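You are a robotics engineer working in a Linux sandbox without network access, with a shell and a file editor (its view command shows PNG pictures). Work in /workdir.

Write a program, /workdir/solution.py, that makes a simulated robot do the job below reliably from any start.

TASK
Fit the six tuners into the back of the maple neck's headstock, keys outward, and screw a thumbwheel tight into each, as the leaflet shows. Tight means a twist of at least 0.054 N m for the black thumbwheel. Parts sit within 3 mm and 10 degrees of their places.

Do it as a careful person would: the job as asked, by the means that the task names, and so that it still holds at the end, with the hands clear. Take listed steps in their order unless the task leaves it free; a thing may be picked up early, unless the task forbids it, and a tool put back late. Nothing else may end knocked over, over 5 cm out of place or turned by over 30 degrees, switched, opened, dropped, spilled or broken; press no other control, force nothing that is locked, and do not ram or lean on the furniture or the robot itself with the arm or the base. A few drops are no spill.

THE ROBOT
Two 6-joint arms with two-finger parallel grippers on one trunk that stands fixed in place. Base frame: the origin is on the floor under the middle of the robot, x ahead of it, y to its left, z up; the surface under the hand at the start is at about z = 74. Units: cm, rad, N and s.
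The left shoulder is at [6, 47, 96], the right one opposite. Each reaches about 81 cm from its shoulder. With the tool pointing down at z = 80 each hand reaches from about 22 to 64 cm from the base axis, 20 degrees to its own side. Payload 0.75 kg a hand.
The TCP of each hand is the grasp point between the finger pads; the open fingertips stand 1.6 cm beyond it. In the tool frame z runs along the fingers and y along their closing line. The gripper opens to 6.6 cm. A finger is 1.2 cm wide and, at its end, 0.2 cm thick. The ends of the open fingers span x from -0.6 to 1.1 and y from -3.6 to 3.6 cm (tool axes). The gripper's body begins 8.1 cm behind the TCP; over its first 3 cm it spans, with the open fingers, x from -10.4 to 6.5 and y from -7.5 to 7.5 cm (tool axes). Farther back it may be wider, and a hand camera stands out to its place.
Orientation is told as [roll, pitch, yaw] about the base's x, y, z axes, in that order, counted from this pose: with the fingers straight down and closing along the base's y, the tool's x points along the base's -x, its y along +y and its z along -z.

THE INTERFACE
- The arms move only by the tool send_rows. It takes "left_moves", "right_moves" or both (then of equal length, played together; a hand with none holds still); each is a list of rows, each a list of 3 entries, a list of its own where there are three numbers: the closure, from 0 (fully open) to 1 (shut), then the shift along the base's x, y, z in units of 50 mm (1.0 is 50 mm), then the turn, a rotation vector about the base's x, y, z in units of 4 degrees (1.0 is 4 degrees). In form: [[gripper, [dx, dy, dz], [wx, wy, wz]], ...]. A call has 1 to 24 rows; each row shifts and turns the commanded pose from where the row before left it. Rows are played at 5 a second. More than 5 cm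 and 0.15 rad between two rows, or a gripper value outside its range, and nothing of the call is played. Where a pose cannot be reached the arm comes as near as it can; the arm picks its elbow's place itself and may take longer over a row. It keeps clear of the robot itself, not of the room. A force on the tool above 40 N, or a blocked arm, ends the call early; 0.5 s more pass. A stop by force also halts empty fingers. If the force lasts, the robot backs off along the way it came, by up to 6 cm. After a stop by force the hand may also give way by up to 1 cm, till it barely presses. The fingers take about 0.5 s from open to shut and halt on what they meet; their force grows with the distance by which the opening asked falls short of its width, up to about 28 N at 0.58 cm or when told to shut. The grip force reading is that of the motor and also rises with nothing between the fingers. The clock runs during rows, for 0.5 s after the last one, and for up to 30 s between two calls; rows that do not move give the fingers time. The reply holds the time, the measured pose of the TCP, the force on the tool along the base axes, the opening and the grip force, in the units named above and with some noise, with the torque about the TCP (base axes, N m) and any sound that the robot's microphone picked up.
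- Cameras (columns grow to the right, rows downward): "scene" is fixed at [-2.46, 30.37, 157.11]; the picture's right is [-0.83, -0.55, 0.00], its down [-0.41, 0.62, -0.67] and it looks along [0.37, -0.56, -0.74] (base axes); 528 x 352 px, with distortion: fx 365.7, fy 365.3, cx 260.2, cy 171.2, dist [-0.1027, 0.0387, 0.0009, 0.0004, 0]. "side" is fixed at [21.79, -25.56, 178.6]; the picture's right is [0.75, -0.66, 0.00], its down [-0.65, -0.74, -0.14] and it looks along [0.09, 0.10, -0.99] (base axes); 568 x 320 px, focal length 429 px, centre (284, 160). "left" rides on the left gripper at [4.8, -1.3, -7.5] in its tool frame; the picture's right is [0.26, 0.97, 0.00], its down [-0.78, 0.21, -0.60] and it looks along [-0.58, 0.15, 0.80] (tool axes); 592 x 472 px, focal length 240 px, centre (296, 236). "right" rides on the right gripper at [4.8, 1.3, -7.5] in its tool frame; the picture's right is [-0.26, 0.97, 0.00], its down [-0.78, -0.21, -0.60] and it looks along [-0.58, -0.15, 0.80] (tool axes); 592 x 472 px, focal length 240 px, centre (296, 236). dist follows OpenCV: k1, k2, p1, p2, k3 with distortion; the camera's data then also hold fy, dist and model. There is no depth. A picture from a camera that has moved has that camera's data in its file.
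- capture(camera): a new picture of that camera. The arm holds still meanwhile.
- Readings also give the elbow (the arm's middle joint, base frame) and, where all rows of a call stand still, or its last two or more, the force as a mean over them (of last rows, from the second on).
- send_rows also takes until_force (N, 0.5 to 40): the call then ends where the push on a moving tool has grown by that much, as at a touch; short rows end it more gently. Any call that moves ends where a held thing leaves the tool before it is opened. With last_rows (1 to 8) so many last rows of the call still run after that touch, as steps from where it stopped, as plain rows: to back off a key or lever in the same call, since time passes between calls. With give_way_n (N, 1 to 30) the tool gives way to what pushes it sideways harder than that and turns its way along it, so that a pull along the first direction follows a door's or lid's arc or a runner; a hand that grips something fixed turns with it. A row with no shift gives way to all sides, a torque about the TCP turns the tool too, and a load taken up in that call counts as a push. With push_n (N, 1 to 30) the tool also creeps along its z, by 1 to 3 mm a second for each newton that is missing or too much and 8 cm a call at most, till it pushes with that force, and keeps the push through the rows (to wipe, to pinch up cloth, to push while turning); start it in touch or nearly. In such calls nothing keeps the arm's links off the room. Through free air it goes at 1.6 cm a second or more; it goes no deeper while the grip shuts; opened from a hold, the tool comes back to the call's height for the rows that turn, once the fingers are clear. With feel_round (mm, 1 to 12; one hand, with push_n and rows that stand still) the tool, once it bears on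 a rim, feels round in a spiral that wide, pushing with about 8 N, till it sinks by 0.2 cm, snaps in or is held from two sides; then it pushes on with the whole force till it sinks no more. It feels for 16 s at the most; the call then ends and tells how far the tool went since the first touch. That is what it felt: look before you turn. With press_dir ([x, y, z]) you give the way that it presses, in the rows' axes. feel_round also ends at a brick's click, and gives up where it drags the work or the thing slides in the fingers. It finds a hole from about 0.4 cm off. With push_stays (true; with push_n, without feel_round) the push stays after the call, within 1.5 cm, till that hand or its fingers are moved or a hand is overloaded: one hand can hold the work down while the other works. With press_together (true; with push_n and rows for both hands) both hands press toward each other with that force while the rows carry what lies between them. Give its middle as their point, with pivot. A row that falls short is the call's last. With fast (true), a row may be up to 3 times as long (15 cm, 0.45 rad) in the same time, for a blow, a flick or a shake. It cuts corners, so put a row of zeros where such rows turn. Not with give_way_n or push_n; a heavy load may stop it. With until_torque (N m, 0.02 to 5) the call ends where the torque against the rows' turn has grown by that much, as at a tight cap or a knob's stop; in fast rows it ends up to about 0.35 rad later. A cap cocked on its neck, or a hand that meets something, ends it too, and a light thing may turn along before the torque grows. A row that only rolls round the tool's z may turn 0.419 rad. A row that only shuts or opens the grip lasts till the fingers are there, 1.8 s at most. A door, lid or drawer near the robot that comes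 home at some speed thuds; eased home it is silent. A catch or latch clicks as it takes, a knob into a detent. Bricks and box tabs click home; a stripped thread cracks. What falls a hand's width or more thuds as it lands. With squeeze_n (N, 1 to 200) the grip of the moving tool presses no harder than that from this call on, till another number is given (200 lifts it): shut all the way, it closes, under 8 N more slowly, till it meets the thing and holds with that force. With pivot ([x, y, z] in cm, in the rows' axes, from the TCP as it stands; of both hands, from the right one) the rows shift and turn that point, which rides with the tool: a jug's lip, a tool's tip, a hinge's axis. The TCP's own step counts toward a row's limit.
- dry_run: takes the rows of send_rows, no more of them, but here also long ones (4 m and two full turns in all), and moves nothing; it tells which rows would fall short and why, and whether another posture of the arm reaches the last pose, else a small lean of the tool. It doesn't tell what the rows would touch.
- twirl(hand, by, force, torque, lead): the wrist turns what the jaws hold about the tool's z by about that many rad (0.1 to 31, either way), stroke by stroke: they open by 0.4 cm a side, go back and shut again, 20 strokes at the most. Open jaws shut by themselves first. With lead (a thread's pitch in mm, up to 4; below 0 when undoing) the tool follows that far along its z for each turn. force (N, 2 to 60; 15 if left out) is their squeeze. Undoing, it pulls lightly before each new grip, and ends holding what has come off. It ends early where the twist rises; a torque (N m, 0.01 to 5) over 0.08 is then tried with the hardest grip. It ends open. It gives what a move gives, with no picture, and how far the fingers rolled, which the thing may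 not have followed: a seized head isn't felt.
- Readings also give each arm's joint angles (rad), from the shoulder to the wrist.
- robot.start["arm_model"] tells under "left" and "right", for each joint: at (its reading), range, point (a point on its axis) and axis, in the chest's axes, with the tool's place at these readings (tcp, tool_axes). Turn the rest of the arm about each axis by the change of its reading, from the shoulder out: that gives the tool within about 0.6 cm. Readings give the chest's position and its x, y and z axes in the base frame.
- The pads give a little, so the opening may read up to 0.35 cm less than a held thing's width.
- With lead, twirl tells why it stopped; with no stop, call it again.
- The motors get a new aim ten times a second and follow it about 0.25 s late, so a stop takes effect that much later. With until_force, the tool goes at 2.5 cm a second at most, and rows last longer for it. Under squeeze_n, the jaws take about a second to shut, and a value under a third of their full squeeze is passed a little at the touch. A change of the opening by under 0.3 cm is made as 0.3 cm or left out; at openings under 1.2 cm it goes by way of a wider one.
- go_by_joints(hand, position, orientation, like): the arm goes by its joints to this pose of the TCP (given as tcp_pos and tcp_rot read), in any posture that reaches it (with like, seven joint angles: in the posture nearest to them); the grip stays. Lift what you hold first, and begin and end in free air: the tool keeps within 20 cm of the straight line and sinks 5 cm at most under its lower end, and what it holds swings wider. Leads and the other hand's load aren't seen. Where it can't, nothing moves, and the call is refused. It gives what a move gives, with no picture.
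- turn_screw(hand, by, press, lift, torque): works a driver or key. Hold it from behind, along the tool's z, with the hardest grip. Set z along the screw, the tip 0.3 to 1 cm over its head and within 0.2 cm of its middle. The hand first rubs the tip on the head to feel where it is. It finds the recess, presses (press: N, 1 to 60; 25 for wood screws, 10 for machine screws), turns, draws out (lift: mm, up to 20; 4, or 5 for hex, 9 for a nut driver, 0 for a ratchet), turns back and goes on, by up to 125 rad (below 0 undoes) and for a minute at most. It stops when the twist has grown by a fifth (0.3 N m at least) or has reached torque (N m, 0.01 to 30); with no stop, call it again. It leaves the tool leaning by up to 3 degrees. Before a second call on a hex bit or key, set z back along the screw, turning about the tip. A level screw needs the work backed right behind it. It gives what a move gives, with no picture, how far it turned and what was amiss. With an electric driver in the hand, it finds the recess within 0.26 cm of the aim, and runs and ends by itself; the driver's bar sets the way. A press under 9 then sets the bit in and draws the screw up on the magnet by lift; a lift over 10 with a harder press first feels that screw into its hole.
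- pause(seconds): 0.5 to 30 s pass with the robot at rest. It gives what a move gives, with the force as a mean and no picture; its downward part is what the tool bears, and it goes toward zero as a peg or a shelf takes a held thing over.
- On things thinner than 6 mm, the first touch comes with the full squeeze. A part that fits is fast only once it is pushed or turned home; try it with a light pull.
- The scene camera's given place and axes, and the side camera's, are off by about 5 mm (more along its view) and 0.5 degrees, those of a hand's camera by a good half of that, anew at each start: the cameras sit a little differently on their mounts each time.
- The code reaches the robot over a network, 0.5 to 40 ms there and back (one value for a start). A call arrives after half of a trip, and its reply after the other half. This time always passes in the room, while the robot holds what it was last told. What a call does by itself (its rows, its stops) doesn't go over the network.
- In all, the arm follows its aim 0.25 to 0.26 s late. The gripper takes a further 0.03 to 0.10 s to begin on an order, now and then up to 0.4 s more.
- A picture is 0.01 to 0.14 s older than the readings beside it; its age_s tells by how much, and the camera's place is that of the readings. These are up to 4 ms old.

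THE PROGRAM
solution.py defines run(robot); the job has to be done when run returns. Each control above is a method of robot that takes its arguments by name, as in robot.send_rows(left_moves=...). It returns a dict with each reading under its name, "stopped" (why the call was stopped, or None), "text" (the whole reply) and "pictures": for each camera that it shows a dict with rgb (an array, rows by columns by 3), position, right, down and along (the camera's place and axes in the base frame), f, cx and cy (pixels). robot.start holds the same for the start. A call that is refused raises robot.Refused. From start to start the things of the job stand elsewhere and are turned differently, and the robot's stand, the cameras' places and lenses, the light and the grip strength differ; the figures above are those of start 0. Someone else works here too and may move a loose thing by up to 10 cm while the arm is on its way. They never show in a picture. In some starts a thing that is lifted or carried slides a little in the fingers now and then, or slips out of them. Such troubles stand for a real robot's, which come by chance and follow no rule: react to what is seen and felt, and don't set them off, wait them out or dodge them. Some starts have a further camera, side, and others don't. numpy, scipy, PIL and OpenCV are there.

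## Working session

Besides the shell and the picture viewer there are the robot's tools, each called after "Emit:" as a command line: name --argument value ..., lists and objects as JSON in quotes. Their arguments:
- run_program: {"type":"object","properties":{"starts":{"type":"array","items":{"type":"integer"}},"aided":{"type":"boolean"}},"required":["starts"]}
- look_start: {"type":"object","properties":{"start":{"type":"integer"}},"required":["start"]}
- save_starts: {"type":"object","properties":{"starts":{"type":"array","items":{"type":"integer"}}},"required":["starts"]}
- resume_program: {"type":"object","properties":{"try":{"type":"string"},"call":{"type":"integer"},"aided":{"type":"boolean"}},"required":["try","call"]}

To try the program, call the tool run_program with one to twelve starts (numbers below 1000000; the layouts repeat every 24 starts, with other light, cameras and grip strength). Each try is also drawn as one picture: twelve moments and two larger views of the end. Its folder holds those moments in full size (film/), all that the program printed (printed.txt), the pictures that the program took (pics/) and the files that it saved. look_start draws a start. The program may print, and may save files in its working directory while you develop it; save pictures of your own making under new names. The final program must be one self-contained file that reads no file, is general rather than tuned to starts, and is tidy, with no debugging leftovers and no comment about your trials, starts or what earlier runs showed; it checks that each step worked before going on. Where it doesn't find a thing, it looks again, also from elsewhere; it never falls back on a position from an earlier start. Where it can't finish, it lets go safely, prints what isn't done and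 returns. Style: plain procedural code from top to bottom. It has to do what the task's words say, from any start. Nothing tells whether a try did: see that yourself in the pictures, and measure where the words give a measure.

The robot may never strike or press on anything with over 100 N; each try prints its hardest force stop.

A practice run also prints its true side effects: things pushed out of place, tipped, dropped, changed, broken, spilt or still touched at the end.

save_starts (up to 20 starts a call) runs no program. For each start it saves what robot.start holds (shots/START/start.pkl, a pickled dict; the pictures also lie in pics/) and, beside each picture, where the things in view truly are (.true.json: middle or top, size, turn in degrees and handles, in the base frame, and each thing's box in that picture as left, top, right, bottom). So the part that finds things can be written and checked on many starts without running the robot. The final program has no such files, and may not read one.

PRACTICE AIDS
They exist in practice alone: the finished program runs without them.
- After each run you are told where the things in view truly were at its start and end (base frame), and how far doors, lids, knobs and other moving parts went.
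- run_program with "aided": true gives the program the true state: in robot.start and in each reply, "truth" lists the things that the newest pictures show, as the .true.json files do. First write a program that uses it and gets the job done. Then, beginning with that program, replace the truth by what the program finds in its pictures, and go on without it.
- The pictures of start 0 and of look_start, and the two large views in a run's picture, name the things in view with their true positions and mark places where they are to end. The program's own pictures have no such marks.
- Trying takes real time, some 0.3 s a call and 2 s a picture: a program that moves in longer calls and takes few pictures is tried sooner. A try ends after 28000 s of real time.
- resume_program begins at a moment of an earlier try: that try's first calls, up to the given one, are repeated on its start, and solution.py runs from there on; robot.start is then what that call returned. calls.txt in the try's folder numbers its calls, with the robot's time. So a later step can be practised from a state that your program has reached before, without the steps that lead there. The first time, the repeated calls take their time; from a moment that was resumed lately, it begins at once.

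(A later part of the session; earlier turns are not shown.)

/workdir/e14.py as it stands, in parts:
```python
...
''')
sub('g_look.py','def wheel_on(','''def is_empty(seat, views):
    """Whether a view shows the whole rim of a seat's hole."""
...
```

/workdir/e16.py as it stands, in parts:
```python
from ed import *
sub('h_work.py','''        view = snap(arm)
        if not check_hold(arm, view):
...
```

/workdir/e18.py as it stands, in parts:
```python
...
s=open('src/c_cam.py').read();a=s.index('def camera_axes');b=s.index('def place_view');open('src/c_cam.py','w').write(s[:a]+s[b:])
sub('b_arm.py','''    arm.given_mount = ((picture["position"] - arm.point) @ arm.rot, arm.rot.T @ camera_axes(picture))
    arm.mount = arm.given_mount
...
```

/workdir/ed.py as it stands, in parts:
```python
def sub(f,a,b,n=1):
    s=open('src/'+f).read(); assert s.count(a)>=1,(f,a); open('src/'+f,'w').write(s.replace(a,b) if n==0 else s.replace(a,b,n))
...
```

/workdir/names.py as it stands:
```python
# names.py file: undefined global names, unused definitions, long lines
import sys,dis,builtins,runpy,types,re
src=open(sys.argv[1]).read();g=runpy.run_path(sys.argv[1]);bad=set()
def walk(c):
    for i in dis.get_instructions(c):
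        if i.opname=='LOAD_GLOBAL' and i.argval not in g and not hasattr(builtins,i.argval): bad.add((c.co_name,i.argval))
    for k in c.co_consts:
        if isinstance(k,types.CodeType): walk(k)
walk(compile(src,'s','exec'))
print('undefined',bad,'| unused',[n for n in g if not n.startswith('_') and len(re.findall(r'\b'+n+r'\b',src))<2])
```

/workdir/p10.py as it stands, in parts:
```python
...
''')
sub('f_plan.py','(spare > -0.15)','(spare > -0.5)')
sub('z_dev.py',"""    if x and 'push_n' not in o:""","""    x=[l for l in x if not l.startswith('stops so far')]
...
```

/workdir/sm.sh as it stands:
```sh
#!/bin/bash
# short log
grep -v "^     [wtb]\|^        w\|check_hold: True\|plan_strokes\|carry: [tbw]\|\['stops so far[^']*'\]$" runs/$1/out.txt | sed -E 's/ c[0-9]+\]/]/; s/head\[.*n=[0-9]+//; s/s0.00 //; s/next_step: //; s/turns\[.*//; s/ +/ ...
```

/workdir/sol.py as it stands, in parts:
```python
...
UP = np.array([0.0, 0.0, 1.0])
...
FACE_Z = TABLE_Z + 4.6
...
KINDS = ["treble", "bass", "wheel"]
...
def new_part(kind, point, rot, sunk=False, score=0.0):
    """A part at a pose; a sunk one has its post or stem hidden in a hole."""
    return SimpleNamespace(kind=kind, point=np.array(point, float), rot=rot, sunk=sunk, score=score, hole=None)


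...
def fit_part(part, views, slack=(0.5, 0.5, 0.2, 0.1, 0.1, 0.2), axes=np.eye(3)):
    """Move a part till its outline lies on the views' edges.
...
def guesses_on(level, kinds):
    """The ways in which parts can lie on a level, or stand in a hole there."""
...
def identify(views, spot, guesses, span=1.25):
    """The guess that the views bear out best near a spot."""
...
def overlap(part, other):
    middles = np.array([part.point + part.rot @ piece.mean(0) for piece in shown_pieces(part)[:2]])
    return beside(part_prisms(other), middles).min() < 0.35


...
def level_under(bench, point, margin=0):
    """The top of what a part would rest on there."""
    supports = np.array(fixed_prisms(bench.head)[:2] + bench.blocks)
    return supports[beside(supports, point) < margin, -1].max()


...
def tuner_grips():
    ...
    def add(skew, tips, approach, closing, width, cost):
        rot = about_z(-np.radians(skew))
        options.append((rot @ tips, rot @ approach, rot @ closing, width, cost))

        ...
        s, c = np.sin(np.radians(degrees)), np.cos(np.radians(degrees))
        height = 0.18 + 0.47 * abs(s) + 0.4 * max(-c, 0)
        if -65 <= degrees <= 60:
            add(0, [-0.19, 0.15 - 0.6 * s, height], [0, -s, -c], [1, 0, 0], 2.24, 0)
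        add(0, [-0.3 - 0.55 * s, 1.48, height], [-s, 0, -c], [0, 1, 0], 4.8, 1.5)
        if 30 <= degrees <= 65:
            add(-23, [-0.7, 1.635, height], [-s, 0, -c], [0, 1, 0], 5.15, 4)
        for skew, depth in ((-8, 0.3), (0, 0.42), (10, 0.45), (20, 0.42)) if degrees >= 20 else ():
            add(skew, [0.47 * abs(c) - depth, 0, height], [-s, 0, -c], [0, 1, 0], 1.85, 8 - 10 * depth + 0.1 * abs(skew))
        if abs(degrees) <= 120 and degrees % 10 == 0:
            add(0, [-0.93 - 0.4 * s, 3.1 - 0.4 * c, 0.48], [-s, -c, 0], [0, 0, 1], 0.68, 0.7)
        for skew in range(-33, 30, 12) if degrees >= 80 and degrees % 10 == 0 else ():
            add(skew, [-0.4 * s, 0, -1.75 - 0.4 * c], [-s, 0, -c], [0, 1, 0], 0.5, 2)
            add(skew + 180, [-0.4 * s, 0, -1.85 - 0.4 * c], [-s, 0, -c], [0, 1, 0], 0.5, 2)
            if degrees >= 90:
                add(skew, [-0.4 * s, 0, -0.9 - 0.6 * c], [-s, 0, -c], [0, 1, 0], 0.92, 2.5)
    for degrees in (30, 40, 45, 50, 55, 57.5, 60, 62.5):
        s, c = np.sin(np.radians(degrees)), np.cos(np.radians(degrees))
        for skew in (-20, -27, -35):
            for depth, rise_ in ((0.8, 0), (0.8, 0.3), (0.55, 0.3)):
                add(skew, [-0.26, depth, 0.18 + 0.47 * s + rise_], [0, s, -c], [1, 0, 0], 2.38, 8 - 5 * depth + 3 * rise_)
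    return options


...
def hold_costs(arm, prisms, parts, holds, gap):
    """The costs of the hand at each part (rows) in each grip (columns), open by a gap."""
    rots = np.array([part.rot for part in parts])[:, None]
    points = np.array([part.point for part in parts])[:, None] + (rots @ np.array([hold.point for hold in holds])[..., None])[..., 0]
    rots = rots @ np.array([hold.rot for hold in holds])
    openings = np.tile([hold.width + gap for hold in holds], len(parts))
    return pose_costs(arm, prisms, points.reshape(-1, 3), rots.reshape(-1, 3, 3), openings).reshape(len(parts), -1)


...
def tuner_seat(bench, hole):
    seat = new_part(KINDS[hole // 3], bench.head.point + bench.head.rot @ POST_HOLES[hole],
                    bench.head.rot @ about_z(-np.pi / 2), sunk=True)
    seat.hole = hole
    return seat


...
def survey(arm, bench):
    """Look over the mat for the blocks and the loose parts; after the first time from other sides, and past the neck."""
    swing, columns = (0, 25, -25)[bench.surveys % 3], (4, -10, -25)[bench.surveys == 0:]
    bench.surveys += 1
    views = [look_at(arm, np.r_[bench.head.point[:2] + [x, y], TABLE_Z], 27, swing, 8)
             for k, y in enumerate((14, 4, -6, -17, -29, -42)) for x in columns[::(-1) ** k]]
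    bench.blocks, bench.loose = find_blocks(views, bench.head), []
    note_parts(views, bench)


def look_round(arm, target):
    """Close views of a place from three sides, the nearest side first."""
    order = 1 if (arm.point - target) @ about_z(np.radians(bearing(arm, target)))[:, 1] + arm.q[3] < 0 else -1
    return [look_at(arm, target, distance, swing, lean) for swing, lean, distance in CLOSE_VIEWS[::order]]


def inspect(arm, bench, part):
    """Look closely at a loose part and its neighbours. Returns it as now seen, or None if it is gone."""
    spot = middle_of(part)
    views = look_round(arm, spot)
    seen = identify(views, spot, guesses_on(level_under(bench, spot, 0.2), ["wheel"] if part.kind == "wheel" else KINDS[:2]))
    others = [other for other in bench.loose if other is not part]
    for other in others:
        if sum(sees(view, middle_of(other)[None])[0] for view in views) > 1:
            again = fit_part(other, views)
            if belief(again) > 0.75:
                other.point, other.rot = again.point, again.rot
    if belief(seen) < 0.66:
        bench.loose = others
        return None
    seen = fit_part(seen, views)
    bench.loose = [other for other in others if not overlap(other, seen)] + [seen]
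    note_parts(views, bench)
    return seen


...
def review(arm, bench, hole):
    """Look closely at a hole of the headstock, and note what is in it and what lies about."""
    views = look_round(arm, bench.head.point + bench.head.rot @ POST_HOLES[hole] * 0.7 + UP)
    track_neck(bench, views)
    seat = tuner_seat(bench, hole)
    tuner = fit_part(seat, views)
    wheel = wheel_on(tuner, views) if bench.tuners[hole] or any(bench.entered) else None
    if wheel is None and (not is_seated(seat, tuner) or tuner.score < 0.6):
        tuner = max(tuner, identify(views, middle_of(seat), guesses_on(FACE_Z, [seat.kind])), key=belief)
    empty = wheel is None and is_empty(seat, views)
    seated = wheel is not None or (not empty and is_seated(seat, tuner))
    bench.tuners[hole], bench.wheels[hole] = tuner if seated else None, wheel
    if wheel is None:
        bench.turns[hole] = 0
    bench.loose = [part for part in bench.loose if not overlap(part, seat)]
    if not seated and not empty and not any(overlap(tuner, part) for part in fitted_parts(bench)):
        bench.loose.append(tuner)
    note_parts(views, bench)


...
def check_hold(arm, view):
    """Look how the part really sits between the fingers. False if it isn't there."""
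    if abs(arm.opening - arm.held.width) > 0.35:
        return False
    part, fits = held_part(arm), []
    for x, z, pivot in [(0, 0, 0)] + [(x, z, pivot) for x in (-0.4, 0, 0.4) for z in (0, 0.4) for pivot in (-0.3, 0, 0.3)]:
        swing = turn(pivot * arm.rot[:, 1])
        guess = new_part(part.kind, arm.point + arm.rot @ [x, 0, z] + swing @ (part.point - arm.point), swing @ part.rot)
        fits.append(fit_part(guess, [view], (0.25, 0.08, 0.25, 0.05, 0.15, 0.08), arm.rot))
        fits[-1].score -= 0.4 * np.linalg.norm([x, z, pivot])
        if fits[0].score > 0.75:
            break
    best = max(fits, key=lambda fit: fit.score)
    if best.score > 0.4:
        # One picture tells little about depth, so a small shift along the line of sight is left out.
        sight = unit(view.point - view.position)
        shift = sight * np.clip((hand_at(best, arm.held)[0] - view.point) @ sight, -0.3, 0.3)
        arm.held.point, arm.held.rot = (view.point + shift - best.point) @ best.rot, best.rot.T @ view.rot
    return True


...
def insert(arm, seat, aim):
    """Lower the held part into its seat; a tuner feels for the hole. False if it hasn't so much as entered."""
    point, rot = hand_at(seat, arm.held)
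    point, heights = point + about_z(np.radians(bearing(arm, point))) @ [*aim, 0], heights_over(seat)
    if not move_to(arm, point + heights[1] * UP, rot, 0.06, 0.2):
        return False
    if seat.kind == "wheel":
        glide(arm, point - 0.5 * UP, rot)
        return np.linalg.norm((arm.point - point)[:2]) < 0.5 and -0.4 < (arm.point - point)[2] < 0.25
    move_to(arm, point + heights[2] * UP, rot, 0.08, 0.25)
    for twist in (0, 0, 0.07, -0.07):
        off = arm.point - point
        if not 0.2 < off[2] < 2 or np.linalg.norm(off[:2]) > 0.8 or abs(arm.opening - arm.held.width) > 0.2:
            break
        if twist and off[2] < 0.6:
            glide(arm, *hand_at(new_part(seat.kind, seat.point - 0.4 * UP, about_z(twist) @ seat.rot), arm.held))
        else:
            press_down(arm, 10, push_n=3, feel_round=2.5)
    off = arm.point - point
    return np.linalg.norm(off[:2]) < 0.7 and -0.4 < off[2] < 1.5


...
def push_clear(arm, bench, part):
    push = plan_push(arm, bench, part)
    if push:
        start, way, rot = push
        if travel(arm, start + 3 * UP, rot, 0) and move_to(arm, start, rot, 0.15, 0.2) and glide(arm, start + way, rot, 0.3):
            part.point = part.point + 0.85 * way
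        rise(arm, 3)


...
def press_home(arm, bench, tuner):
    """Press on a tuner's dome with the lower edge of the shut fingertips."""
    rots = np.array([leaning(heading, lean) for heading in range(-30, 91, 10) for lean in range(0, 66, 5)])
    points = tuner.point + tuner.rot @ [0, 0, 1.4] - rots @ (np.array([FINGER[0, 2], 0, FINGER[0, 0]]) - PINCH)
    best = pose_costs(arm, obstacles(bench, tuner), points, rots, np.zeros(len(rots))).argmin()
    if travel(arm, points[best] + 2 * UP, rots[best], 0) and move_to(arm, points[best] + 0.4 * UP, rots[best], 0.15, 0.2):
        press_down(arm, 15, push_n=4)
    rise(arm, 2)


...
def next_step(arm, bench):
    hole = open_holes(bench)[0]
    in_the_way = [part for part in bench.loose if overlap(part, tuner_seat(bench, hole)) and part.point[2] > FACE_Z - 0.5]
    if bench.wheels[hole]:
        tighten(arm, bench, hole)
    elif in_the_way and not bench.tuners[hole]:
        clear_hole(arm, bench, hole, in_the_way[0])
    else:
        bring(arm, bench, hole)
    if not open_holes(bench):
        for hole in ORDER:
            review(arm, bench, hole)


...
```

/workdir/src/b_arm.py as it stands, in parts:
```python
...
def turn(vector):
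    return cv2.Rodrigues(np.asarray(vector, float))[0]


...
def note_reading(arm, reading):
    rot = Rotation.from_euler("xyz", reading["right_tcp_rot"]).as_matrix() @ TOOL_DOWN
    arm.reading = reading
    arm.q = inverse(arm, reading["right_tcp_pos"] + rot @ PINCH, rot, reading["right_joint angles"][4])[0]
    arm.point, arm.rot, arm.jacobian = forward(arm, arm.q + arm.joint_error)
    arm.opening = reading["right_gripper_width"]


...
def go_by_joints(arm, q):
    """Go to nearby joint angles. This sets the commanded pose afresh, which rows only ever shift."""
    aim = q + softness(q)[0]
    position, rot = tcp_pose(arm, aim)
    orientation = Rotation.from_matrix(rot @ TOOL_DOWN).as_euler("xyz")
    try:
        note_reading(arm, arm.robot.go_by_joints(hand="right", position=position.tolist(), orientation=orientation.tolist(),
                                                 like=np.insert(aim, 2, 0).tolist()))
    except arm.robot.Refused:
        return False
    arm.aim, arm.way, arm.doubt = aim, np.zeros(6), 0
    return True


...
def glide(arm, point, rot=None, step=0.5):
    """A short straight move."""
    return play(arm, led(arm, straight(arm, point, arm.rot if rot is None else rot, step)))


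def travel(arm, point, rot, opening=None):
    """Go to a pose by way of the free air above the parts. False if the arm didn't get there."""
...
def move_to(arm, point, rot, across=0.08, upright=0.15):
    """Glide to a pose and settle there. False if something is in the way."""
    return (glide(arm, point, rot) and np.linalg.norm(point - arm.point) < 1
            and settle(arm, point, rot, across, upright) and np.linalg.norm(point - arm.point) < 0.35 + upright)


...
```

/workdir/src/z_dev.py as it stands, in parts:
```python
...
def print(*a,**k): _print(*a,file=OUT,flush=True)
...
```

```bash
cd /workdir; cp -r src src_v5; cat > e19.py <<'EOF'
from ed import *
sub('b_arm.py','''    try:
        note_reading(arm, arm.robot.go_by_joints(hand="right", position=position.tolist(), orientation=orientation.tolist(),
                                                 like=np.insert(aim, 2, 0).tolist()))
    except arm.robot.Refused:
        return False
''','''    try:
        reading = arm.robot.go_by_joints(hand="right", position=position.tolist(), orientation=orientation.tolist(),
                                         like=np.insert(aim, 2, 0).tolist())
    except arm.robot.Refused:
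        return False
    note_reading(arm, reading)
''')
sub('f_plan.py','''            add(skew, [0.47 * abs(c) - depth, 0, height], [-s, 0, -c], [0, 1, 0], 1.85, 8 - 10 * depth + 0.1 * abs(skew))
''','''            cost = 8 - 10 * depth + 0.1 * abs(skew)
            add(skew, [0.47 * abs(c) - depth, 0, height], [-s, 0, -c], [0, 1, 0], 1.85, cost)
''')
sub('f_plan.py','''            for depth, rise_ in ((0.8, 0), (0.8, 0.3), (0.55, 0.3)):
                add(skew, [-0.26, depth, 0.18 + 0.47 * s + rise_], [0, s, -c], [1, 0, 0], 2.38, 8 - 5 * depth + 3 * rise_)
''','''            for depth, raised in ((0.8, 0), (0.8, 0.3), (0.55, 0.3)):
                cost = 8 - 5 * depth + 3 * raised
                add(skew, [-0.26, depth, 0.18 + 0.47 * s + raised], [0, s, -c], [1, 0, 0], 2.38, cost)
''')
sub('f_plan.py','''    rots = np.array([part.rot for part in parts])[:, None]
    points = np.array([part.point for part in parts])[:, None] + (rots @ np.array([hold.point for hold in holds])[..., None])[..., 0]
    rots = rots @ np.array([hold.rot for hold in holds])
''','''    hold_points, hold_rots = np.array([hold.point for hold in holds]), np.array([hold.rot for hold in holds])
    points = np.array([part.point + hold_points @ part.rot.T for part in parts])
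    rots = np.array([part.rot @ hold_rots for part in parts])
''')
sub('g_look.py','''    """Look over the mat for the blocks and the loose parts; after the first time from other sides, and past the neck."""''',
'''    """Look over the mat for the blocks and the loose parts; from the second time on, also from other sides."""''')
sub('g_look.py','''    views = look_round(arm, spot)
    seen = identify(views, spot, guesses_on(level_under(bench, spot, 0.2), ["wheel"] if part.kind == "wheel" else KINDS[:2]))
''','''    views, kinds = look_round(arm, spot), ["wheel"] if part.kind == "wheel" else ["treble", "bass"]
    seen = identify(views, spot, guesses_on(level_under(bench, spot, 0.2), kinds))
''')
sub('h_work.py','''    for x, z, pivot in [(0, 0, 0)] + [(x, z, pivot) for x in (-0.4, 0, 0.4) for z in (0, 0.4) for pivot in (-0.3, 0, 0.3)]:
        swing = turn(pivot * arm.rot[:, 1])
        guess = new_part(part.kind, arm.point + arm.rot @ [x, 0, z] + swing @ (part.point - arm.point), swing @ part.rot)
        fits.append(fit_part(guess, [view], (0.25, 0.08, 0.25, 0.05, 0.15, 0.08), arm.rot))
''','''    slips = [(x, z, pivot) for x in (-0.4, 0, 0.4) for z in (0, 0.4) for pivot in (-0.3, 0, 0.3)]
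    for x, z, pivot in [(0, 0, 0)] + slips:
        swing = turn(pivot * arm.rot[:, 1])
        point = arm.point + arm.rot @ [x, 0, z] + swing @ (part.point - arm.point)
        guess = new_part(part.kind, point, swing @ part.rot)
        fits.append(fit_part(guess, [view], (0.25, 0.08, 0.25, 0.05, 0.15, 0.08), arm.rot))
''')
sub('h_work.py','''        if travel(arm, start + 3 * UP, rot, 0) and move_to(arm, start, rot, 0.15, 0.2) and glide(arm, start + way, rot, 0.3):
''','''        ready = travel(arm, start + 3 * UP, rot, 0) and move_to(arm, start, rot, 0.15, 0.2)
        if ready and glide(arm, start + way, rot, 0.3):
''')
sub('h_work.py','''    if travel(arm, points[best] + 2 * UP, rots[best], 0) and move_to(arm, points[best] + 0.4 * UP, rots[best], 0.15, 0.2):
''','''    point, rot = points[best], rots[best]
    if travel(arm, point + 2 * UP, rot, 0) and move_to(arm, point + 0.4 * UP, rot, 0.15, 0.2):
''')
sub('h_work.py','''    in_the_way = [part for part in bench.loose if overlap(part, tuner_seat(bench, hole)) and part.point[2] > FACE_Z - 0.5]
''','''    seat = tuner_seat(bench, hole)
    in_the_way = [part for part in bench.loose if overlap(part, seat) and part.point[2] > FACE_Z - 0.5]
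''')
sub('h_work.py','-0.4 < (arm.point - point)[2] < 0.25','-0.4 < (arm.point - point)[2] < 0.17')
s=open('src/b_arm.py').read()
s=s.replace('play_','slack')
open('src/b_arm.py','w').write(s)
import glob
for f in sorted(glob.glob('src/[a-h]_*.py')):
    s=open(f).read().strip('\n')+'\n'
    open(f,'w').write(s if 'a_head' in f else '\n\n'+s)
EOF
python3 e19.py; ./b.sh x3; python3 names.py sol.py; awk 'length>120{print FILENAME":"FNR": "length}' sol.py; python3 - <<'EOF'
import re
s=open('/workdir/sol.py').read()
print(len(re.findall(r'\n\n\n\n',s)), s.count('\n'))
print([l for l in s.split('\n') if 'slack' in l])
EOF
```

```text
undefined set() | unused ['run']
0 1688
['        sag, slack = softness(q)', '        before, lead = lead, lead + moving * (sag + slack * np.sign(q - last) - lead)', '    sag, slack = softness(arm.q)', '    lead = arm.aim - arm.q + slack * (way - arm.way) * np.abs(way) * 0.75', 'def fit_part(part, views, slack=(0.5, 0.5, 0.2, 0.1, 0.1, 0.2), axes=np.eye(3)):', '    of the outline that edges bear out, less something for the slack used.', '    hold = (0.15 / np.array(slack)) ** 2', '    return new_part(part.kind, point, rot, part.sunk, score - 0.02 * np.linalg.norm(change / slack))']
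```

Emit:
run_program --starts '[146,151,144,145,153,152,163,149]' --aided true

```text
start 146: the program ran to its end; ended at 4113 s after 2297 calls; force stops 2, the hardest at 40 N; side effects: none; picture: runs/040_start146/film.png
truly, at the start (base frame, cm): treble side tuner middle [37.0, -1.8, 75.3], turned 97.0 degrees; treble side tuner middle [54.9, 0.3, 76.6], turned -80.0 degrees; treble side tuner middle [55.9, -5.1, 76.6], turned -80.0 degrees; bass side tuner middle [46.7, 4.5, 76.6], turned -80.0 degrees; bass side tuner middle [47.7, -0.9, 76.6], turned -80.0 degrees; bass side tuner middle [47.1, -15.2, 75.3], turned 164.0 degrees; black thumbwheel middle [41.7, -11.6, 74.8], turned 92.0 degrees; black thumbwheel middle [54.4, -40.1, 74.8], turned -78.0 degrees; black thumbwheel middle [54.5, -20.4, 74.8], turned -138.0 degrees; black thumbwheel middle [57.2, -13.0, 74.8], turned 64.0 degrees; black thumbwheel middle [39.4, -37.4, 74.8], turned 108.0 degrees; black thumbwheel middle [55.8, -28.2, 74.8], turned -82.0 degrees; thumbwheel block middle [48.3, -27.0, 74.8], turned -90.0 degrees; tuner block middle [51.3, -0.5, 75.6], turned -80.0 degrees; maple guitar neck middle [64.3, -29.2, 77.6], turned -90.0 degrees; red tape gun middle [55.6, 19.4, 76.9], turned 2.0 degrees
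truly, at the end (base frame, cm): treble side tuner middle [68.6, -8.1, 78.0], turned -94.0 degrees; treble side tuner middle [68.6, -4.2, 78.0], turned -93.0 degrees; treble side tuner middle [68.6, -0.1, 78.0], turned -94.0 degrees; bass side tuner middle [60.2, -4.0, 78.0], turned -94.0 degrees; bass side tuner middle [60.3, 0.0, 78.0], turned -94.0 degrees; bass side tuner middle [60.2, -8.0, 78.0], turned -94.0 degrees; black thumbwheel middle [67.1, -4.5, 80.0], turned 147.0 degrees; black thumbwheel middle [61.7, -0.5, 80.0], turned -104.0 degrees; black thumbwheel middle [61.7, -8.5, 80.0], turned -116.0 degrees; black thumbwheel middle [61.7, -4.5, 80.0], turned 78.0 degrees; black thumbwheel middle [67.1, -0.5, 80.0], turned 127.0 degrees; black thumbwheel middle [67.1, -8.5, 80.0], turned -155.0 degrees; thumbwheel block middle [48.3, -27.0, 74.8], turned -90.0 degrees; maple guitar neck middle [64.3, -28.8, 77.6], turned -90.0 degrees; brown carton back bottom flap middle [44.4, 42.5, 75.1], turned to 0.0 degrees (shut 90.0, open 0.0); brown carton back wall middle [53.3, 42.5, 75.1], turned to 178.0 degrees (shut 90.0, open 0.0)
truly, parts that move: brown carton back bottom flap turns from 90 (shut) to 0 (open) degrees: 0 at the start, 0 to 0 on the way, 0 at the end; brown carton right bottom flap turns from 90 (shut) to 0 (open) degrees: -0 at the start, -0 to -0 on the way, -0 at the end; brown carton back wall turns from 90 (shut) to 0 (open) degrees: 178 at the start, 178 to 178 on the way, 178 at the end; brown carton right wall turns from 90 (shut) to 0 (open) degrees: 2 at the start, 2 to 2 on the way, 2 at the end; brown carton right top flap turns from 90 (shut) to 0 (open) degrees: -0 at the start, -0 to -0 on the way, -0 at the end
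END MARK 333333 turns[3.7 3.8 3.7 3.7 3.9 3.9] 4113.0

start 151: the program ran to its end; ended at 387 s after 229 calls; force stops 2, the hardest at 40 N; side effects: none; picture: runs/040_start151/film.png
truly, at the start (base frame, cm): treble side tuner middle [52.3, -0.4, 76.6], turned -85.0 degrees; treble side tuner middle [52.8, -5.9, 76.6], turned -85.0 degrees; treble side tuner middle [53.2, -11.4, 76.6], turned -85.0 degrees; bass side tuner middle [47.0, 7.6, 75.3], turned -51.0 degrees; bass side tuner middle [45.5, -6.5, 76.6], turned -85.0 degrees; bass side tuner middle [45.9, -12.0, 76.6], turned -85.0 degrees; black thumbwheel middle [39.1, -24.0, 74.8], turned 156.0 degrees; black thumbwheel middle [39.1, -7.2, 74.8], turned 77.0 degrees; black thumbwheel middle [49.9, -39.1, 74.8], turned -148.0 degrees; black thumbwheel middle [57.1, -25.5, 74.8], turned 150.0 degrees; black thumbwheel middle [51.6, -33.9, 75.5], turned 13.0 degrees; black thumbwheel middle [55.9, -18.6, 74.8], turned 17.0 degrees; tuner block middle [49.1, -6.4, 75.6], turned -85.0 degrees; red tape gun middle [55.7, 19.4, 76.9], turned 2.0 degrees; thumbwheel block middle [48.3, -27.0, 74.8], turned -90.0 degrees; maple guitar neck middle [64.3, -29.2, 77.6], turned -90.0 degrees
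truly, at the end (base frame, cm): treble side tuner middle [67.5, -3.7, 78.5], turned -42.0 degrees; treble side tuner middle [52.8, -5.9, 76.6], turned -85.0 degrees; treble side tuner middle [68.3, -0.6, 78.0], turned -89.0 degrees; bass side tuner middle [47.0, 7.6, 75.3], turned -51.0 degrees; bass side tuner middle [45.5, -6.6, 76.6], turned -85.0 degrees; bass side tuner middle [45.9, -12.0, 76.6], turned -85.0 degrees; black thumbwheel middle [39.1, -24.0, 74.8], turned 156.0 degrees; black thumbwheel middle [39.1, -7.2, 74.8], turned 77.0 degrees; black thumbwheel middle [49.9, -39.1, 74.8], turned -148.0 degrees; black thumbwheel middle [57.1, -25.5, 74.8], turned 150.0 degrees; black thumbwheel middle [51.6, -33.9, 75.5], turned 13.0 degrees; black thumbwheel middle [55.9, -18.6, 74.8], turned 17.0 degrees; thumbwheel block middle [48.3, -27.0, 74.8], turned -90.0 degrees; maple guitar neck middle [64.2, -29.3, 77.6], turned -90.0 degrees; brown carton right bottom flap middle [44.8, 39.0, 74.4], turned to -0.0 degrees (shut 90.0, open 0.0); brown carton back bottom flap middle [44.4, 42.5, 75.1], turned to 0.0 degrees (shut 90.0, open 0.0)
truly, parts that move: brown carton right bottom flap turns from 90 (shut) to 0 (open) degrees: -0 at the start, -0 to -0 on the way, -0 at the end; brown carton back bottom flap turns from 90 (shut) to 0 (open) degrees: 0 at the start, 0 to 0 on the way, 0 at the end
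END MARK 001000 turns[0 0 0 0 0 0] 387.3

start 144: the program ran to its end; ended at 2558 s after 1265 calls; force stops 0; side effects: none; picture: runs/040_start144/film.png
truly, at the start (base frame, cm): treble side tuner middle [31.5, 7.7, 75.3], turned -34.0 degrees; treble side tuner middle [40.5, -5.5, 76.6], turned -90.0 degrees; treble side tuner middle [40.5, -11.0, 76.6], turned -90.0 degrees; bass side tuner middle [41.5, 7.4, 75.3], turned -157.0 degrees; bass side tuner middle [33.1, -5.5, 76.6], turned -90.0 degrees; bass side tuner middle [33.1, -11.0, 76.6], turned -90.0 degrees; black thumbwheel middle [29.0, -15.8, 74.8], turned -2.0 degrees; black thumbwheel middle [46.5, -18.2, 74.8], turned -6.0 degrees; black thumbwheel middle [29.2, -19.9, 74.8], turned 170.0 degrees; black thumbwheel middle [29.7, -25.0, 74.8], turned -121.0 degrees; black thumbwheel middle [46.2, -30.8, 74.8], turned 15.0 degrees; black thumbwheel middle [34.4, -41.0, 74.8], turned 170.0 degrees; tuner block middle [36.8, -5.7, 75.6], turned -90.0 degrees; maple guitar neck middle [54.3, -29.2, 77.6], turned -90.0 degrees; red tape gun middle [45.6, 19.4, 76.9], turned 2.0 degrees; thumbwheel block middle [38.3, -27.0, 74.8], turned -90.0 degrees
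truly, at the end (base frame, cm): treble side tuner middle [58.6, -7.7, 78.0], turned -94.0 degrees; treble side tuner middle [58.6, -3.7, 78.0], turned -93.0 degrees; treble side tuner middle [58.6, 0.3, 78.0], turned -94.0 degrees; bass side tuner middle [50.2, -7.6, 78.0], turned -93.0 degrees; bass side tuner middle [50.2, 0.4, 78.0], turned -92.0 degrees; bass side tuner middle [50.2, -3.6, 78.0], turned -94.0 degrees; black thumbwheel middle [57.1, -8.1, 80.0], turned -68.0 degrees; black thumbwheel middle [57.1, -0.1, 80.0], turned 50.0 degrees; black thumbwheel middle [51.7, -0.1, 80.0], turned 96.0 degrees; black thumbwheel middle [51.7, -4.1, 80.0], turned -90.0 degrees; black thumbwheel middle [57.1, -4.1, 80.0], turned 94.0 degrees; black thumbwheel middle [51.7, -8.1, 80.0], turned -152.0 degrees; maple guitar neck middle [54.3, -28.3, 77.6], turned -90.0 degrees; thumbwheel block middle [38.3, -27.0, 74.8], turned -90.0 degrees; brown carton right bottom flap middle [34.8, 39.0, 74.4], turned to -0.0 degrees (shut 90.0, open 0.0); brown carton back bottom flap middle [34.4, 42.5, 75.1], turned to 0.0 degrees (shut 90.0, open 0.0)
truly, parts that move: brown carton right bottom flap turns from 90 (shut) to 0 (open) degrees: -0 at the start, -0 to -0 on the way, -0 at the end; brown carton back bottom flap turns from 90 (shut) to 0 (open) degrees: 0 at the start, 0 to 0 on the way, 0 at the end; brown carton right wall turns from 90 (shut) to 0 (open) degrees: 2 at the start, 2 to 2 on the way, 2 at the end
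END MARK 333333 turns[3.8 3.8 3.8 4.  3.9 3.7] 2558.3

start 145: the program ran to its end; ended at 2542 s after 1247 calls; force stops 0; side effects: none; picture: runs/040_start145/film.png
truly, at the start (base frame, cm): treble side tuner middle [41.5, 3.9, 76.6], turned -83.0 degrees; treble side tuner middle [42.2, -1.5, 76.6], turned -83.0 degrees; treble side tuner middle [42.8, -7.0, 76.6], turned -83.0 degrees; bass side tuner middle [34.2, 3.1, 76.6], turned -83.0 degrees; bass side tuner middle [34.9, -2.4, 76.6], turned -83.0 degrees; bass side tuner middle [35.5, -7.8, 76.6], turned -83.0 degrees; black thumbwheel middle [28.1, -25.0, 74.8], turned 85.0 degrees; black thumbwheel middle [46.0, -22.6, 74.8], turned 74.0 degrees; black thumbwheel middle [40.6, -18.7, 74.8], turned 134.0 degrees; black thumbwheel middle [39.2, -39.5, 74.8], turned -108.0 degrees; black thumbwheel middle [39.5, -44.3, 74.8], turned 42.0 degrees; black thumbwheel middle [46.9, -34.7, 74.8], turned -142.0 degrees; tuner block middle [38.5, -2.1, 75.6], turned -83.0 degrees; thumbwheel block middle [38.3, -27.0, 74.8], turned -90.0 degrees; red tape gun middle [45.7, 19.4, 76.9], turned 2.0 degrees; maple guitar neck middle [54.3, -29.2, 77.6], turned -90.0 degrees
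truly, at the end (base frame, cm): treble side tuner middle [58.5, 0.5, 78.0], turned -94.0 degrees; treble side tuner middle [58.5, -3.5, 78.0], turned -94.0 degrees; treble side tuner middle [58.5, -7.5, 78.0], turned -94.0 degrees; bass side tuner middle [50.2, 0.6, 78.0], turned -93.0 degrees; bass side tuner middle [50.2, -7.3, 78.0], turned -94.0 degrees; bass side tuner middle [50.2, -3.4, 78.0], turned -94.0 degrees; black thumbwheel middle [51.6, -3.9, 80.0], turned -2.0 degrees; black thumbwheel middle [57.0, 0.1, 80.0], turned 141.0 degrees; black thumbwheel middle [51.6, -7.9, 80.0], turned 58.0 degrees; black thumbwheel middle [57.0, -7.9, 80.0], turned -9.0 degrees; black thumbwheel middle [51.6, 0.1, 80.0], turned 135.0 degrees; black thumbwheel middle [57.0, -3.9, 80.0], turned -58.0 degrees; maple guitar neck middle [54.3, -28.1, 77.6], turned -90.0 degrees; thumbwheel block middle [38.3, -27.0, 74.8], turned -90.0 degrees; tuner leaflet middle [71.9, -28.2, 87.3], turned -91.0 degrees; brown carton right bottom flap middle [34.8, 39.0, 74.4], turned to -0.0 degrees (shut 90.0, open 0.0)
truly, parts that move: brown carton right bottom flap turns from 90 (shut) to 0 (open) degrees: -0 at the start, -0 to -0 on the way, -0 at the end; brown carton back bottom flap turns from 90 (shut) to 0 (open) degrees: 0 at the start, 0 to 0 on the way, 0 at the end; brown carton right wall turns from 90 (shut) to 0 (open) degrees: 2 at the start, 2 to 2 on the way, 2 at the end
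END MARK 333333 turns[4.  3.8 3.7 4.  3.9 3.9] 2541.8

start 153: the program ran to its end; ended at 1711 s after 906 calls; force stops 0; side effects: none; picture: runs/040_start153/film.png
truly, at the start (base frame, cm): treble side tuner middle [41.1, 0.3, 76.6], turned -91.0 degrees; treble side tuner middle [41.0, -5.2, 76.6], turned -91.0 degrees; treble side tuner middle [41.0, -10.7, 76.6], turned -91.0 degrees; bass side tuner middle [33.7, 0.3, 76.6], turned -91.0 degrees; bass side tuner middle [33.7, -5.2, 76.6], turned -91.0 degrees; bass side tuner middle [33.6, -10.7, 76.6], turned -91.0 degrees; black thumbwheel middle [46.5, -18.6, 74.8], turned -58.0 degrees; black thumbwheel middle [42.4, -17.8, 74.8], turned 161.0 degrees; black thumbwheel middle [37.9, -37.3, 74.8], turned -131.0 degrees; black thumbwheel middle [46.2, -24.5, 74.8], turned 177.0 degrees; black thumbwheel middle [46.9, -29.3, 74.8], turned 4.0 degrees; black thumbwheel middle [45.8, -38.4, 74.8], turned 147.0 degrees; tuner block middle [37.4, -5.4, 75.6], turned -91.0 degrees; red tape gun middle [45.6, 19.4, 76.9], turned 2.0 degrees; thumbwheel block middle [38.3, -27.0, 74.8], turned -90.0 degrees; maple guitar neck middle [54.3, -29.2, 77.6], turned -90.0 degrees
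truly, at the end (base frame, cm): treble side tuner middle [58.6, -4.0, 78.0], turned -91.0 degrees; treble side tuner middle [56.2, -7.1, 78.4], turned 16.0 degrees; treble side tuner middle [58.6, 0.0, 78.0], turned -94.0 degrees; bass side tuner middle [50.2, 0.0, 78.0], turned -89.0 degrees; bass side tuner middle [50.2, -8.0, 78.0], turned -89.0 degrees; bass side tuner middle [50.2, -4.0, 78.0], turned -89.0 degrees; black thumbwheel middle [47.9, -26.1, 74.8], turned 101.0 degrees; black thumbwheel middle [57.4, -8.4, 80.3], turned -135.0 degrees; black thumbwheel middle [37.9, -37.3, 74.8], turned -131.0 degrees; black thumbwheel middle [57.1, -4.4, 80.0], turned -115.0 degrees; black thumbwheel middle [46.9, -29.3, 74.8], turned 4.0 degrees; black thumbwheel middle [57.1, -0.4, 80.0], turned 103.0 degrees; maple guitar neck middle [54.3, -28.6, 77.6], turned -90.0 degrees; thumbwheel block middle [38.3, -27.0, 74.8], turned -90.0 degrees; brown carton right bottom flap middle [34.8, 39.0, 74.4], turned to -0.0 degrees (shut 90.0, open 0.0); brown carton back bottom flap middle [34.4, 42.5, 75.1], turned to 0.0 degrees (shut 90.0, open 0.0)
truly, parts that move: brown carton right bottom flap turns from 90 (shut) to 0 (open) degrees: -0 at the start, -0 to -0 on the way, -0 at the end; brown carton back bottom flap turns from 90 (shut) to 0 (open) degrees: 0 at the start, 0 to 0 on the way, 0 at the end; brown carton right wall turns from 90 (shut) to 0 (open) degrees: 2 at the start, 2 to 2 on the way, 2 at the end
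END MARK 033111 turns[0.  3.8 3.7 0.  0.  0. ] 1710.7

start 152: the program ran to its end; ended at 2454 s after 1181 calls; force stops 0; side effects: none; picture: runs/040_start152/film.png
truly, at the start (base frame, cm): treble side tuner middle [36.4, -0.9, 76.6], turned -72.0 degrees; treble side tuner middle [38.1, -6.1, 76.6], turned -72.0 degrees; treble side tuner middle [39.9, -11.3, 76.6], turned -72.0 degrees; bass side tuner middle [29.4, -3.2, 76.6], turned -72.0 degrees; bass side tuner middle [31.1, -8.4, 76.6], turned -72.0 degrees; bass side tuner middle [36.7, -21.2, 75.3], turned -7.0 degrees; black thumbwheel middle [41.8, -19.8, 74.8], turned -151.0 degrees; black thumbwheel middle [39.2, -50.2, 74.8], turned 156.0 degrees; black thumbwheel middle [31.9, -54.2, 74.8], turned 135.0 degrees; black thumbwheel middle [27.1, -21.9, 74.8], turned 170.0 degrees; black thumbwheel middle [35.9, -44.1, 74.8], turned -82.0 degrees; black thumbwheel middle [37.9, -57.1, 74.8], turned 130.0 degrees; tuner block middle [34.7, -7.4, 75.6], turned -72.0 degrees; red tape gun middle [40.7, 14.4, 76.9], turned 2.0 degrees; maple guitar neck middle [49.3, -34.2, 77.6], turned -90.0 degrees; thumbwheel block middle [33.3, -32.0, 74.8], turned -90.0 degrees
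truly, at the end (base frame, cm): treble side tuner middle [53.5, -9.4, 78.0], turned -92.0 degrees; treble side tuner middle [53.5, -5.4, 78.0], turned -94.0 degrees; treble side tuner middle [53.5, -13.4, 78.0], turned -94.0 degrees; bass side tuner middle [45.2, -9.2, 78.0], turned -94.0 degrees; bass side tuner middle [45.2, -5.3, 78.0], turned -91.0 degrees; bass side tuner middle [45.2, -13.2, 78.0], turned -94.0 degrees; black thumbwheel middle [52.0, -5.8, 80.0], turned -125.0 degrees; black thumbwheel middle [52.0, -9.8, 80.0], turned -122.0 degrees; black thumbwheel middle [46.6, -9.8, 80.0], turned 150.0 degrees; black thumbwheel middle [46.7, -5.8, 80.0], turned 140.0 degrees; black thumbwheel middle [52.0, -13.8, 80.0], turned -34.0 degrees; black thumbwheel middle [46.6, -13.8, 80.0], turned 127.0 degrees; maple guitar neck middle [49.3, -34.0, 77.6], turned -90.0 degrees; thumbwheel block middle [33.3, -32.0, 74.8], turned -90.0 degrees; tuner leaflet middle [66.9, -23.5, 87.3], turned -88.0 degrees; brown carton back bottom flap middle [29.4, 37.5, 75.1], turned to 0.0 degrees (shut 90.0, open 0.0)
truly, parts that move: brown carton back bottom flap turns from 90 (shut) to 0 (open) degrees: 0 at the start, 0 to 0 on the way, 0 at the end; brown carton right bottom flap turns from 90 (shut) to 0 (open) degrees: -0 at the start, -0 to -0 on the way, -0 at the end
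END MARK 333333 turns[4.  4.  3.9 4.  4.  4. ] 2453.9

start 163: the program ran to its end; ended at 2462 s after 1215 calls; force stops 0; side effects: none; picture: runs/040_start163/film.png
truly, at the start (base frame, cm): treble side tuner middle [42.5, 0.0, 76.6], turned -88.0 degrees; treble side tuner middle [42.7, -5.5, 76.6], turned -88.0 degrees; treble side tuner middle [42.9, -11.0, 76.6], turned -88.0 degrees; bass side tuner middle [35.2, -0.2, 76.6], turned -88.0 degrees; bass side tuner middle [35.3, -5.7, 76.6], turned -88.0 degrees; bass side tuner middle [35.5, -11.2, 76.6], turned -88.0 degrees; black thumbwheel middle [30.6, -29.2, 74.8], turned 130.0 degrees; black thumbwheel middle [32.7, -49.2, 74.8], turned 9.0 degrees; black thumbwheel middle [34.3, -19.4, 74.8], turned 49.0 degrees; black thumbwheel middle [47.2, -26.2, 74.8], turned 173.0 degrees; black thumbwheel middle [27.5, -38.0, 74.8], turned 161.0 degrees; black thumbwheel middle [46.2, -32.8, 74.8], turned 77.0 degrees; tuner block middle [39.0, -5.8, 75.6], turned -88.0 degrees; thumbwheel block middle [38.3, -32.0, 74.8], turned -90.0 degrees; red tape gun middle [45.7, 14.4, 76.9], turned 2.0 degrees; maple guitar neck middle [54.3, -34.2, 77.6], turned -90.0 degrees
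truly, at the end (base frame, cm): treble side tuner middle [58.6, -4.4, 78.0], turned -94.0 degrees; treble side tuner middle [58.5, -8.4, 78.0], turned -94.0 degrees; treble side tuner middle [58.5, -12.4, 78.0], turned -93.0 degrees; bass side tuner middle [50.2, -8.3, 78.0], turned -94.0 degrees; bass side tuner middle [50.2, -4.3, 78.0], turned -94.0 degrees; bass side tuner middle [50.2, -12.3, 78.0], turned -94.0 degrees; black thumbwheel middle [51.7, -4.8, 80.0], turned -163.0 degrees; black thumbwheel middle [51.6, -8.8, 80.0], turned 165.0 degrees; black thumbwheel middle [57.0, -12.8, 80.0], turned 16.0 degrees; black thumbwheel middle [57.0, -8.8, 80.0], turned -147.0 degrees; black thumbwheel middle [51.6, -12.8, 80.0], turned -164.0 degrees; black thumbwheel middle [57.1, -4.8, 80.0], turned 156.0 degrees; maple guitar neck middle [54.3, -33.1, 77.6], turned -90.0 degrees; thumbwheel block middle [38.3, -32.0, 74.8], turned -90.0 degrees; brown carton back bottom flap middle [34.4, 37.5, 75.1], turned to 0.0 degrees (shut 90.0, open 0.0); brown carton right bottom flap middle [34.8, 34.0, 74.4], turned to -0.0 degrees (shut 90.0, open 0.0)
truly, parts that move: brown carton back bottom flap turns from 90 (shut) to 0 (open) degrees: 0 at the start, 0 to 0 on the way, 0 at the end; brown carton right bottom flap turns from 90 (shut) to 0 (open) degrees: -0 at the start, -0 to -0 on the way, -0 at the end; brown carton right wall turns from 90 (shut) to 0 (open) degrees: 2 at the start, 2 to 2 on the way, 2 at the end
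END MARK 333333 turns[3.9 3.8 3.7 4.  3.9 3.8] 2461.6

start 149: the program ran to its end; ended at 2910 s after 1479 calls; force stops 1, the hardest at 40 N; side effects: none; picture: runs/040_start149/film.png
truly, at the start (base frame, cm): treble side tuner middle [43.7, 3.1, 75.3], turned -55.0 degrees; treble side tuner middle [43.1, -9.8, 76.6], turned -91.0 degrees; treble side tuner middle [43.0, -15.3, 76.6], turned -91.0 degrees; bass side tuner middle [35.8, -4.2, 76.6], turned -91.0 degrees; bass side tuner middle [35.7, -9.7, 76.6], turned -91.0 degrees; bass side tuner middle [35.7, -15.2, 76.6], turned -91.0 degrees; black thumbwheel middle [46.4, -34.8, 74.8], turned -99.0 degrees; black thumbwheel middle [28.2, -20.1, 74.8], turned 134.0 degrees; black thumbwheel middle [29.1, -31.4, 74.8], turned 58.0 degrees; black thumbwheel middle [29.2, -27.1, 74.8], turned -25.0 degrees; black thumbwheel middle [40.7, -40.3, 74.8], turned -59.0 degrees; black thumbwheel middle [46.9, -45.7, 74.8], turned -71.0 degrees; tuner block middle [39.4, -10.0, 75.6], turned -91.0 degrees; red tape gun middle [45.7, 19.4, 76.9], turned 2.0 degrees; thumbwheel block middle [38.3, -27.0, 74.8], turned -90.0 degrees; maple guitar neck middle [54.3, -29.2, 77.6], turned -90.0 degrees
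truly, at the end (base frame, cm): treble side tuner middle [58.6, -7.5, 78.0], turned -94.0 degrees; treble side tuner middle [58.6, 0.5, 78.0], turned -94.0 degrees; treble side tuner middle [58.6, -3.5, 78.0], turned -94.0 degrees; bass side tuner middle [50.2, -7.3, 78.0], turned -95.0 degrees; bass side tuner middle [50.2, 0.7, 78.0], turned -94.0 degrees; bass side tuner middle [50.2, -3.3, 78.0], turned -94.0 degrees; black thumbwheel middle [57.1, -3.8, 80.0], turned -9.0 degrees; black thumbwheel middle [57.1, -7.8, 80.0], turned -161.0 degrees; black thumbwheel middle [51.7, -3.9, 80.0], turned 134.0 degrees; black thumbwheel middle [51.7, -7.9, 80.0], turned 8.0 degrees; black thumbwheel middle [57.1, 0.2, 80.0], turned 57.0 degrees; black thumbwheel middle [51.7, 0.1, 80.0], turned 3.0 degrees; maple guitar neck middle [54.3, -28.1, 77.6], turned -90.0 degrees; thumbwheel block middle [38.3, -27.0, 74.8], turned -90.0 degrees; brown carton right bottom flap middle [34.8, 39.0, 74.4], turned to -0.0 degrees (shut 90.0, open 0.0); brown carton back bottom flap middle [34.4, 42.5, 75.1], turned to 0.0 degrees (shut 90.0, open 0.0)
truly, parts that move: brown carton right bottom flap turns from 90 (shut) to 0 (open) degrees: -0 at the start, -0 to -0 on the way, -0 at the end; brown carton back bottom flap turns from 90 (shut) to 0 (open) degrees: 0 at the start, 0 to 0 on the way, 0 at the end; brown carton right wall turns from 90 (shut) to 0 (open) degrees: 2 at the start, 2 to 2 on the way, 2 at the end
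END MARK 333333 turns[3.8 3.8 3.7 4.  3.7 3.8] 2910.2
```

```bash
cd /workdir; ./sm.sh 040_start151 170; cat runs/040_start151/printed.txt | tail
```

```text
[20 24s] find_headstock: [63.98 -4.89 78.6 ] yaw -0.0 d[-0.32 0.11 0. ] err[ 7.05 5.1 -6.69 -13.56 18.66 52.95]
   [44 51s] survey: [[49.0, -6.4, 77.2], [47.5, -26.9, 75.6]] => 000000
   [50 79s] inspect: t*[ 51.56 -11.82 77.15] y-85 t1 s0.79 |true[-0.1 -0. 0.02] y-85 t0 n=12
   [61 96s] take: True w2.38 h40 l59 s-0 open2.47 t[ 51.51 -11.97 79.83] y-85 t0 |true[0.05 0.06 0.16] y-85 t0
   [76 124s] press_down: t[66.59 -0.86 78.35] y-90 t6 |true[-0. -0.07 0.2 ] y-92 t0
   [76 124s] insert: True off[-0.09 0.03 -0.25] t[66.59 -0.86 78.35] y-90 t6 |true[-0. -0.07 0.2 ] y-92 t0
   [85 139s] review: 2 t*[66.55 -0.96 78.62] y-91 t1 s0.67 |true[ 0.06 0.11 -0.03] y-92 t0 => 001000
   [91 150s] inspect: t*[50.59 -0.88 77.12] y-85 t1 s0.76 |true[-0.03 0.06 0.05] y-85 t0 n=11
   [101 166s] take: True w2.38 h25 l51 s0 open2.47 t[50.47 -0.84 79.98] y-85 t1 |true[0.1 0.01 0.1 ] y-84 t2
   [119 205s] press_down: t[66.38 -5.03 78.31] y-90 t4 |true[-0.08 0.62 0.79] y-70 t11
   [119 205s] insert: True off[-0.15 -0.09 -0.29] t[66.38 -5.03 78.31] y-90 t4 |true[-0.08 0.62 0.79] y-70 t11
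   [128 219s] review: 1 None => 001000
   !! 136 take 231.8 ['stopped in row 5 (right hand): the force on the tool passed its limit at 40 N (the readings are from after the stop); 
   [139 235s] take: False w2.38 h44 l48 s7 open3.13 
   [145 244s] review: 1 None => 001000
   [147 248s] still_there: True 0.56
   !! 152 take 255.5 ['stopped in row 5 (right hand): the force on the tool passed its limit at 40 N (the readings are from after the stop); 
   [155 259s] take: False w2.38 h55 l54 s-4 open3.08 
   [161 268s] review: 1 None => 001000
   [167 281s] press_down: [66.7 -5.19 80.66] f[11.2, 8.9, -1.9]
   [168 283s] press_home: t*[66.4 -5.17 78.97] y-39 t14 s0.52 |true[0.32 0.31 0.42] y-42 t10 h30 l53 s0
   [174 292s] review: 1 None => 001000
   [180 303s] press_down: [66.63 -5.28 80.62] f[10.1, 6.6, -1.1]
   [181 305s] press_home: t*[66.65 -5.09 79.53] y-39 t4 s0.50 |true[-0.05 0.16 -0.34] y-42 t10 h29 l52 s-0
   [187 314s] review: 1 None => 001000
   [195 327s] press_down: [66.61 -5.17 80.67] f[9.9, 8.0, -1.3]
   [196 329s] press_home: t*[66.63 -5.07 79.54] y-41 t4 s0.46 |true[-0.07 0.17 -0.34] y-42 t10 h30 l52 s-0
   [202 338s] review: 1 None => 001000
   [208 349s] press_down: [66.7 -5.27 80.64] f[9.0, 6.3, -2.4]
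   [209 351s] press_home: t*[66.5 -5.21 78.63] y-41 t3 s0.48 |true[0.06 0.28 0.52] y-42 t10 h30 l54 s-0
   [215 360s] review: 1 None => 001000
   [221 372s] press_down: [66.7 -5.28 80.65] f[10.2, 8.5, -1.9]
   [222 373s] press_home: t*[66.62 -5.08 79.53] y-42 t5 s0.48 |true[-0.06 0.18 -0.32] y-42 t10 h30 l53 s-0
   [228 382s] review: 1 None => 001000
END MARK 001000 turns[0 0 0 0 0 0] 387.3
```

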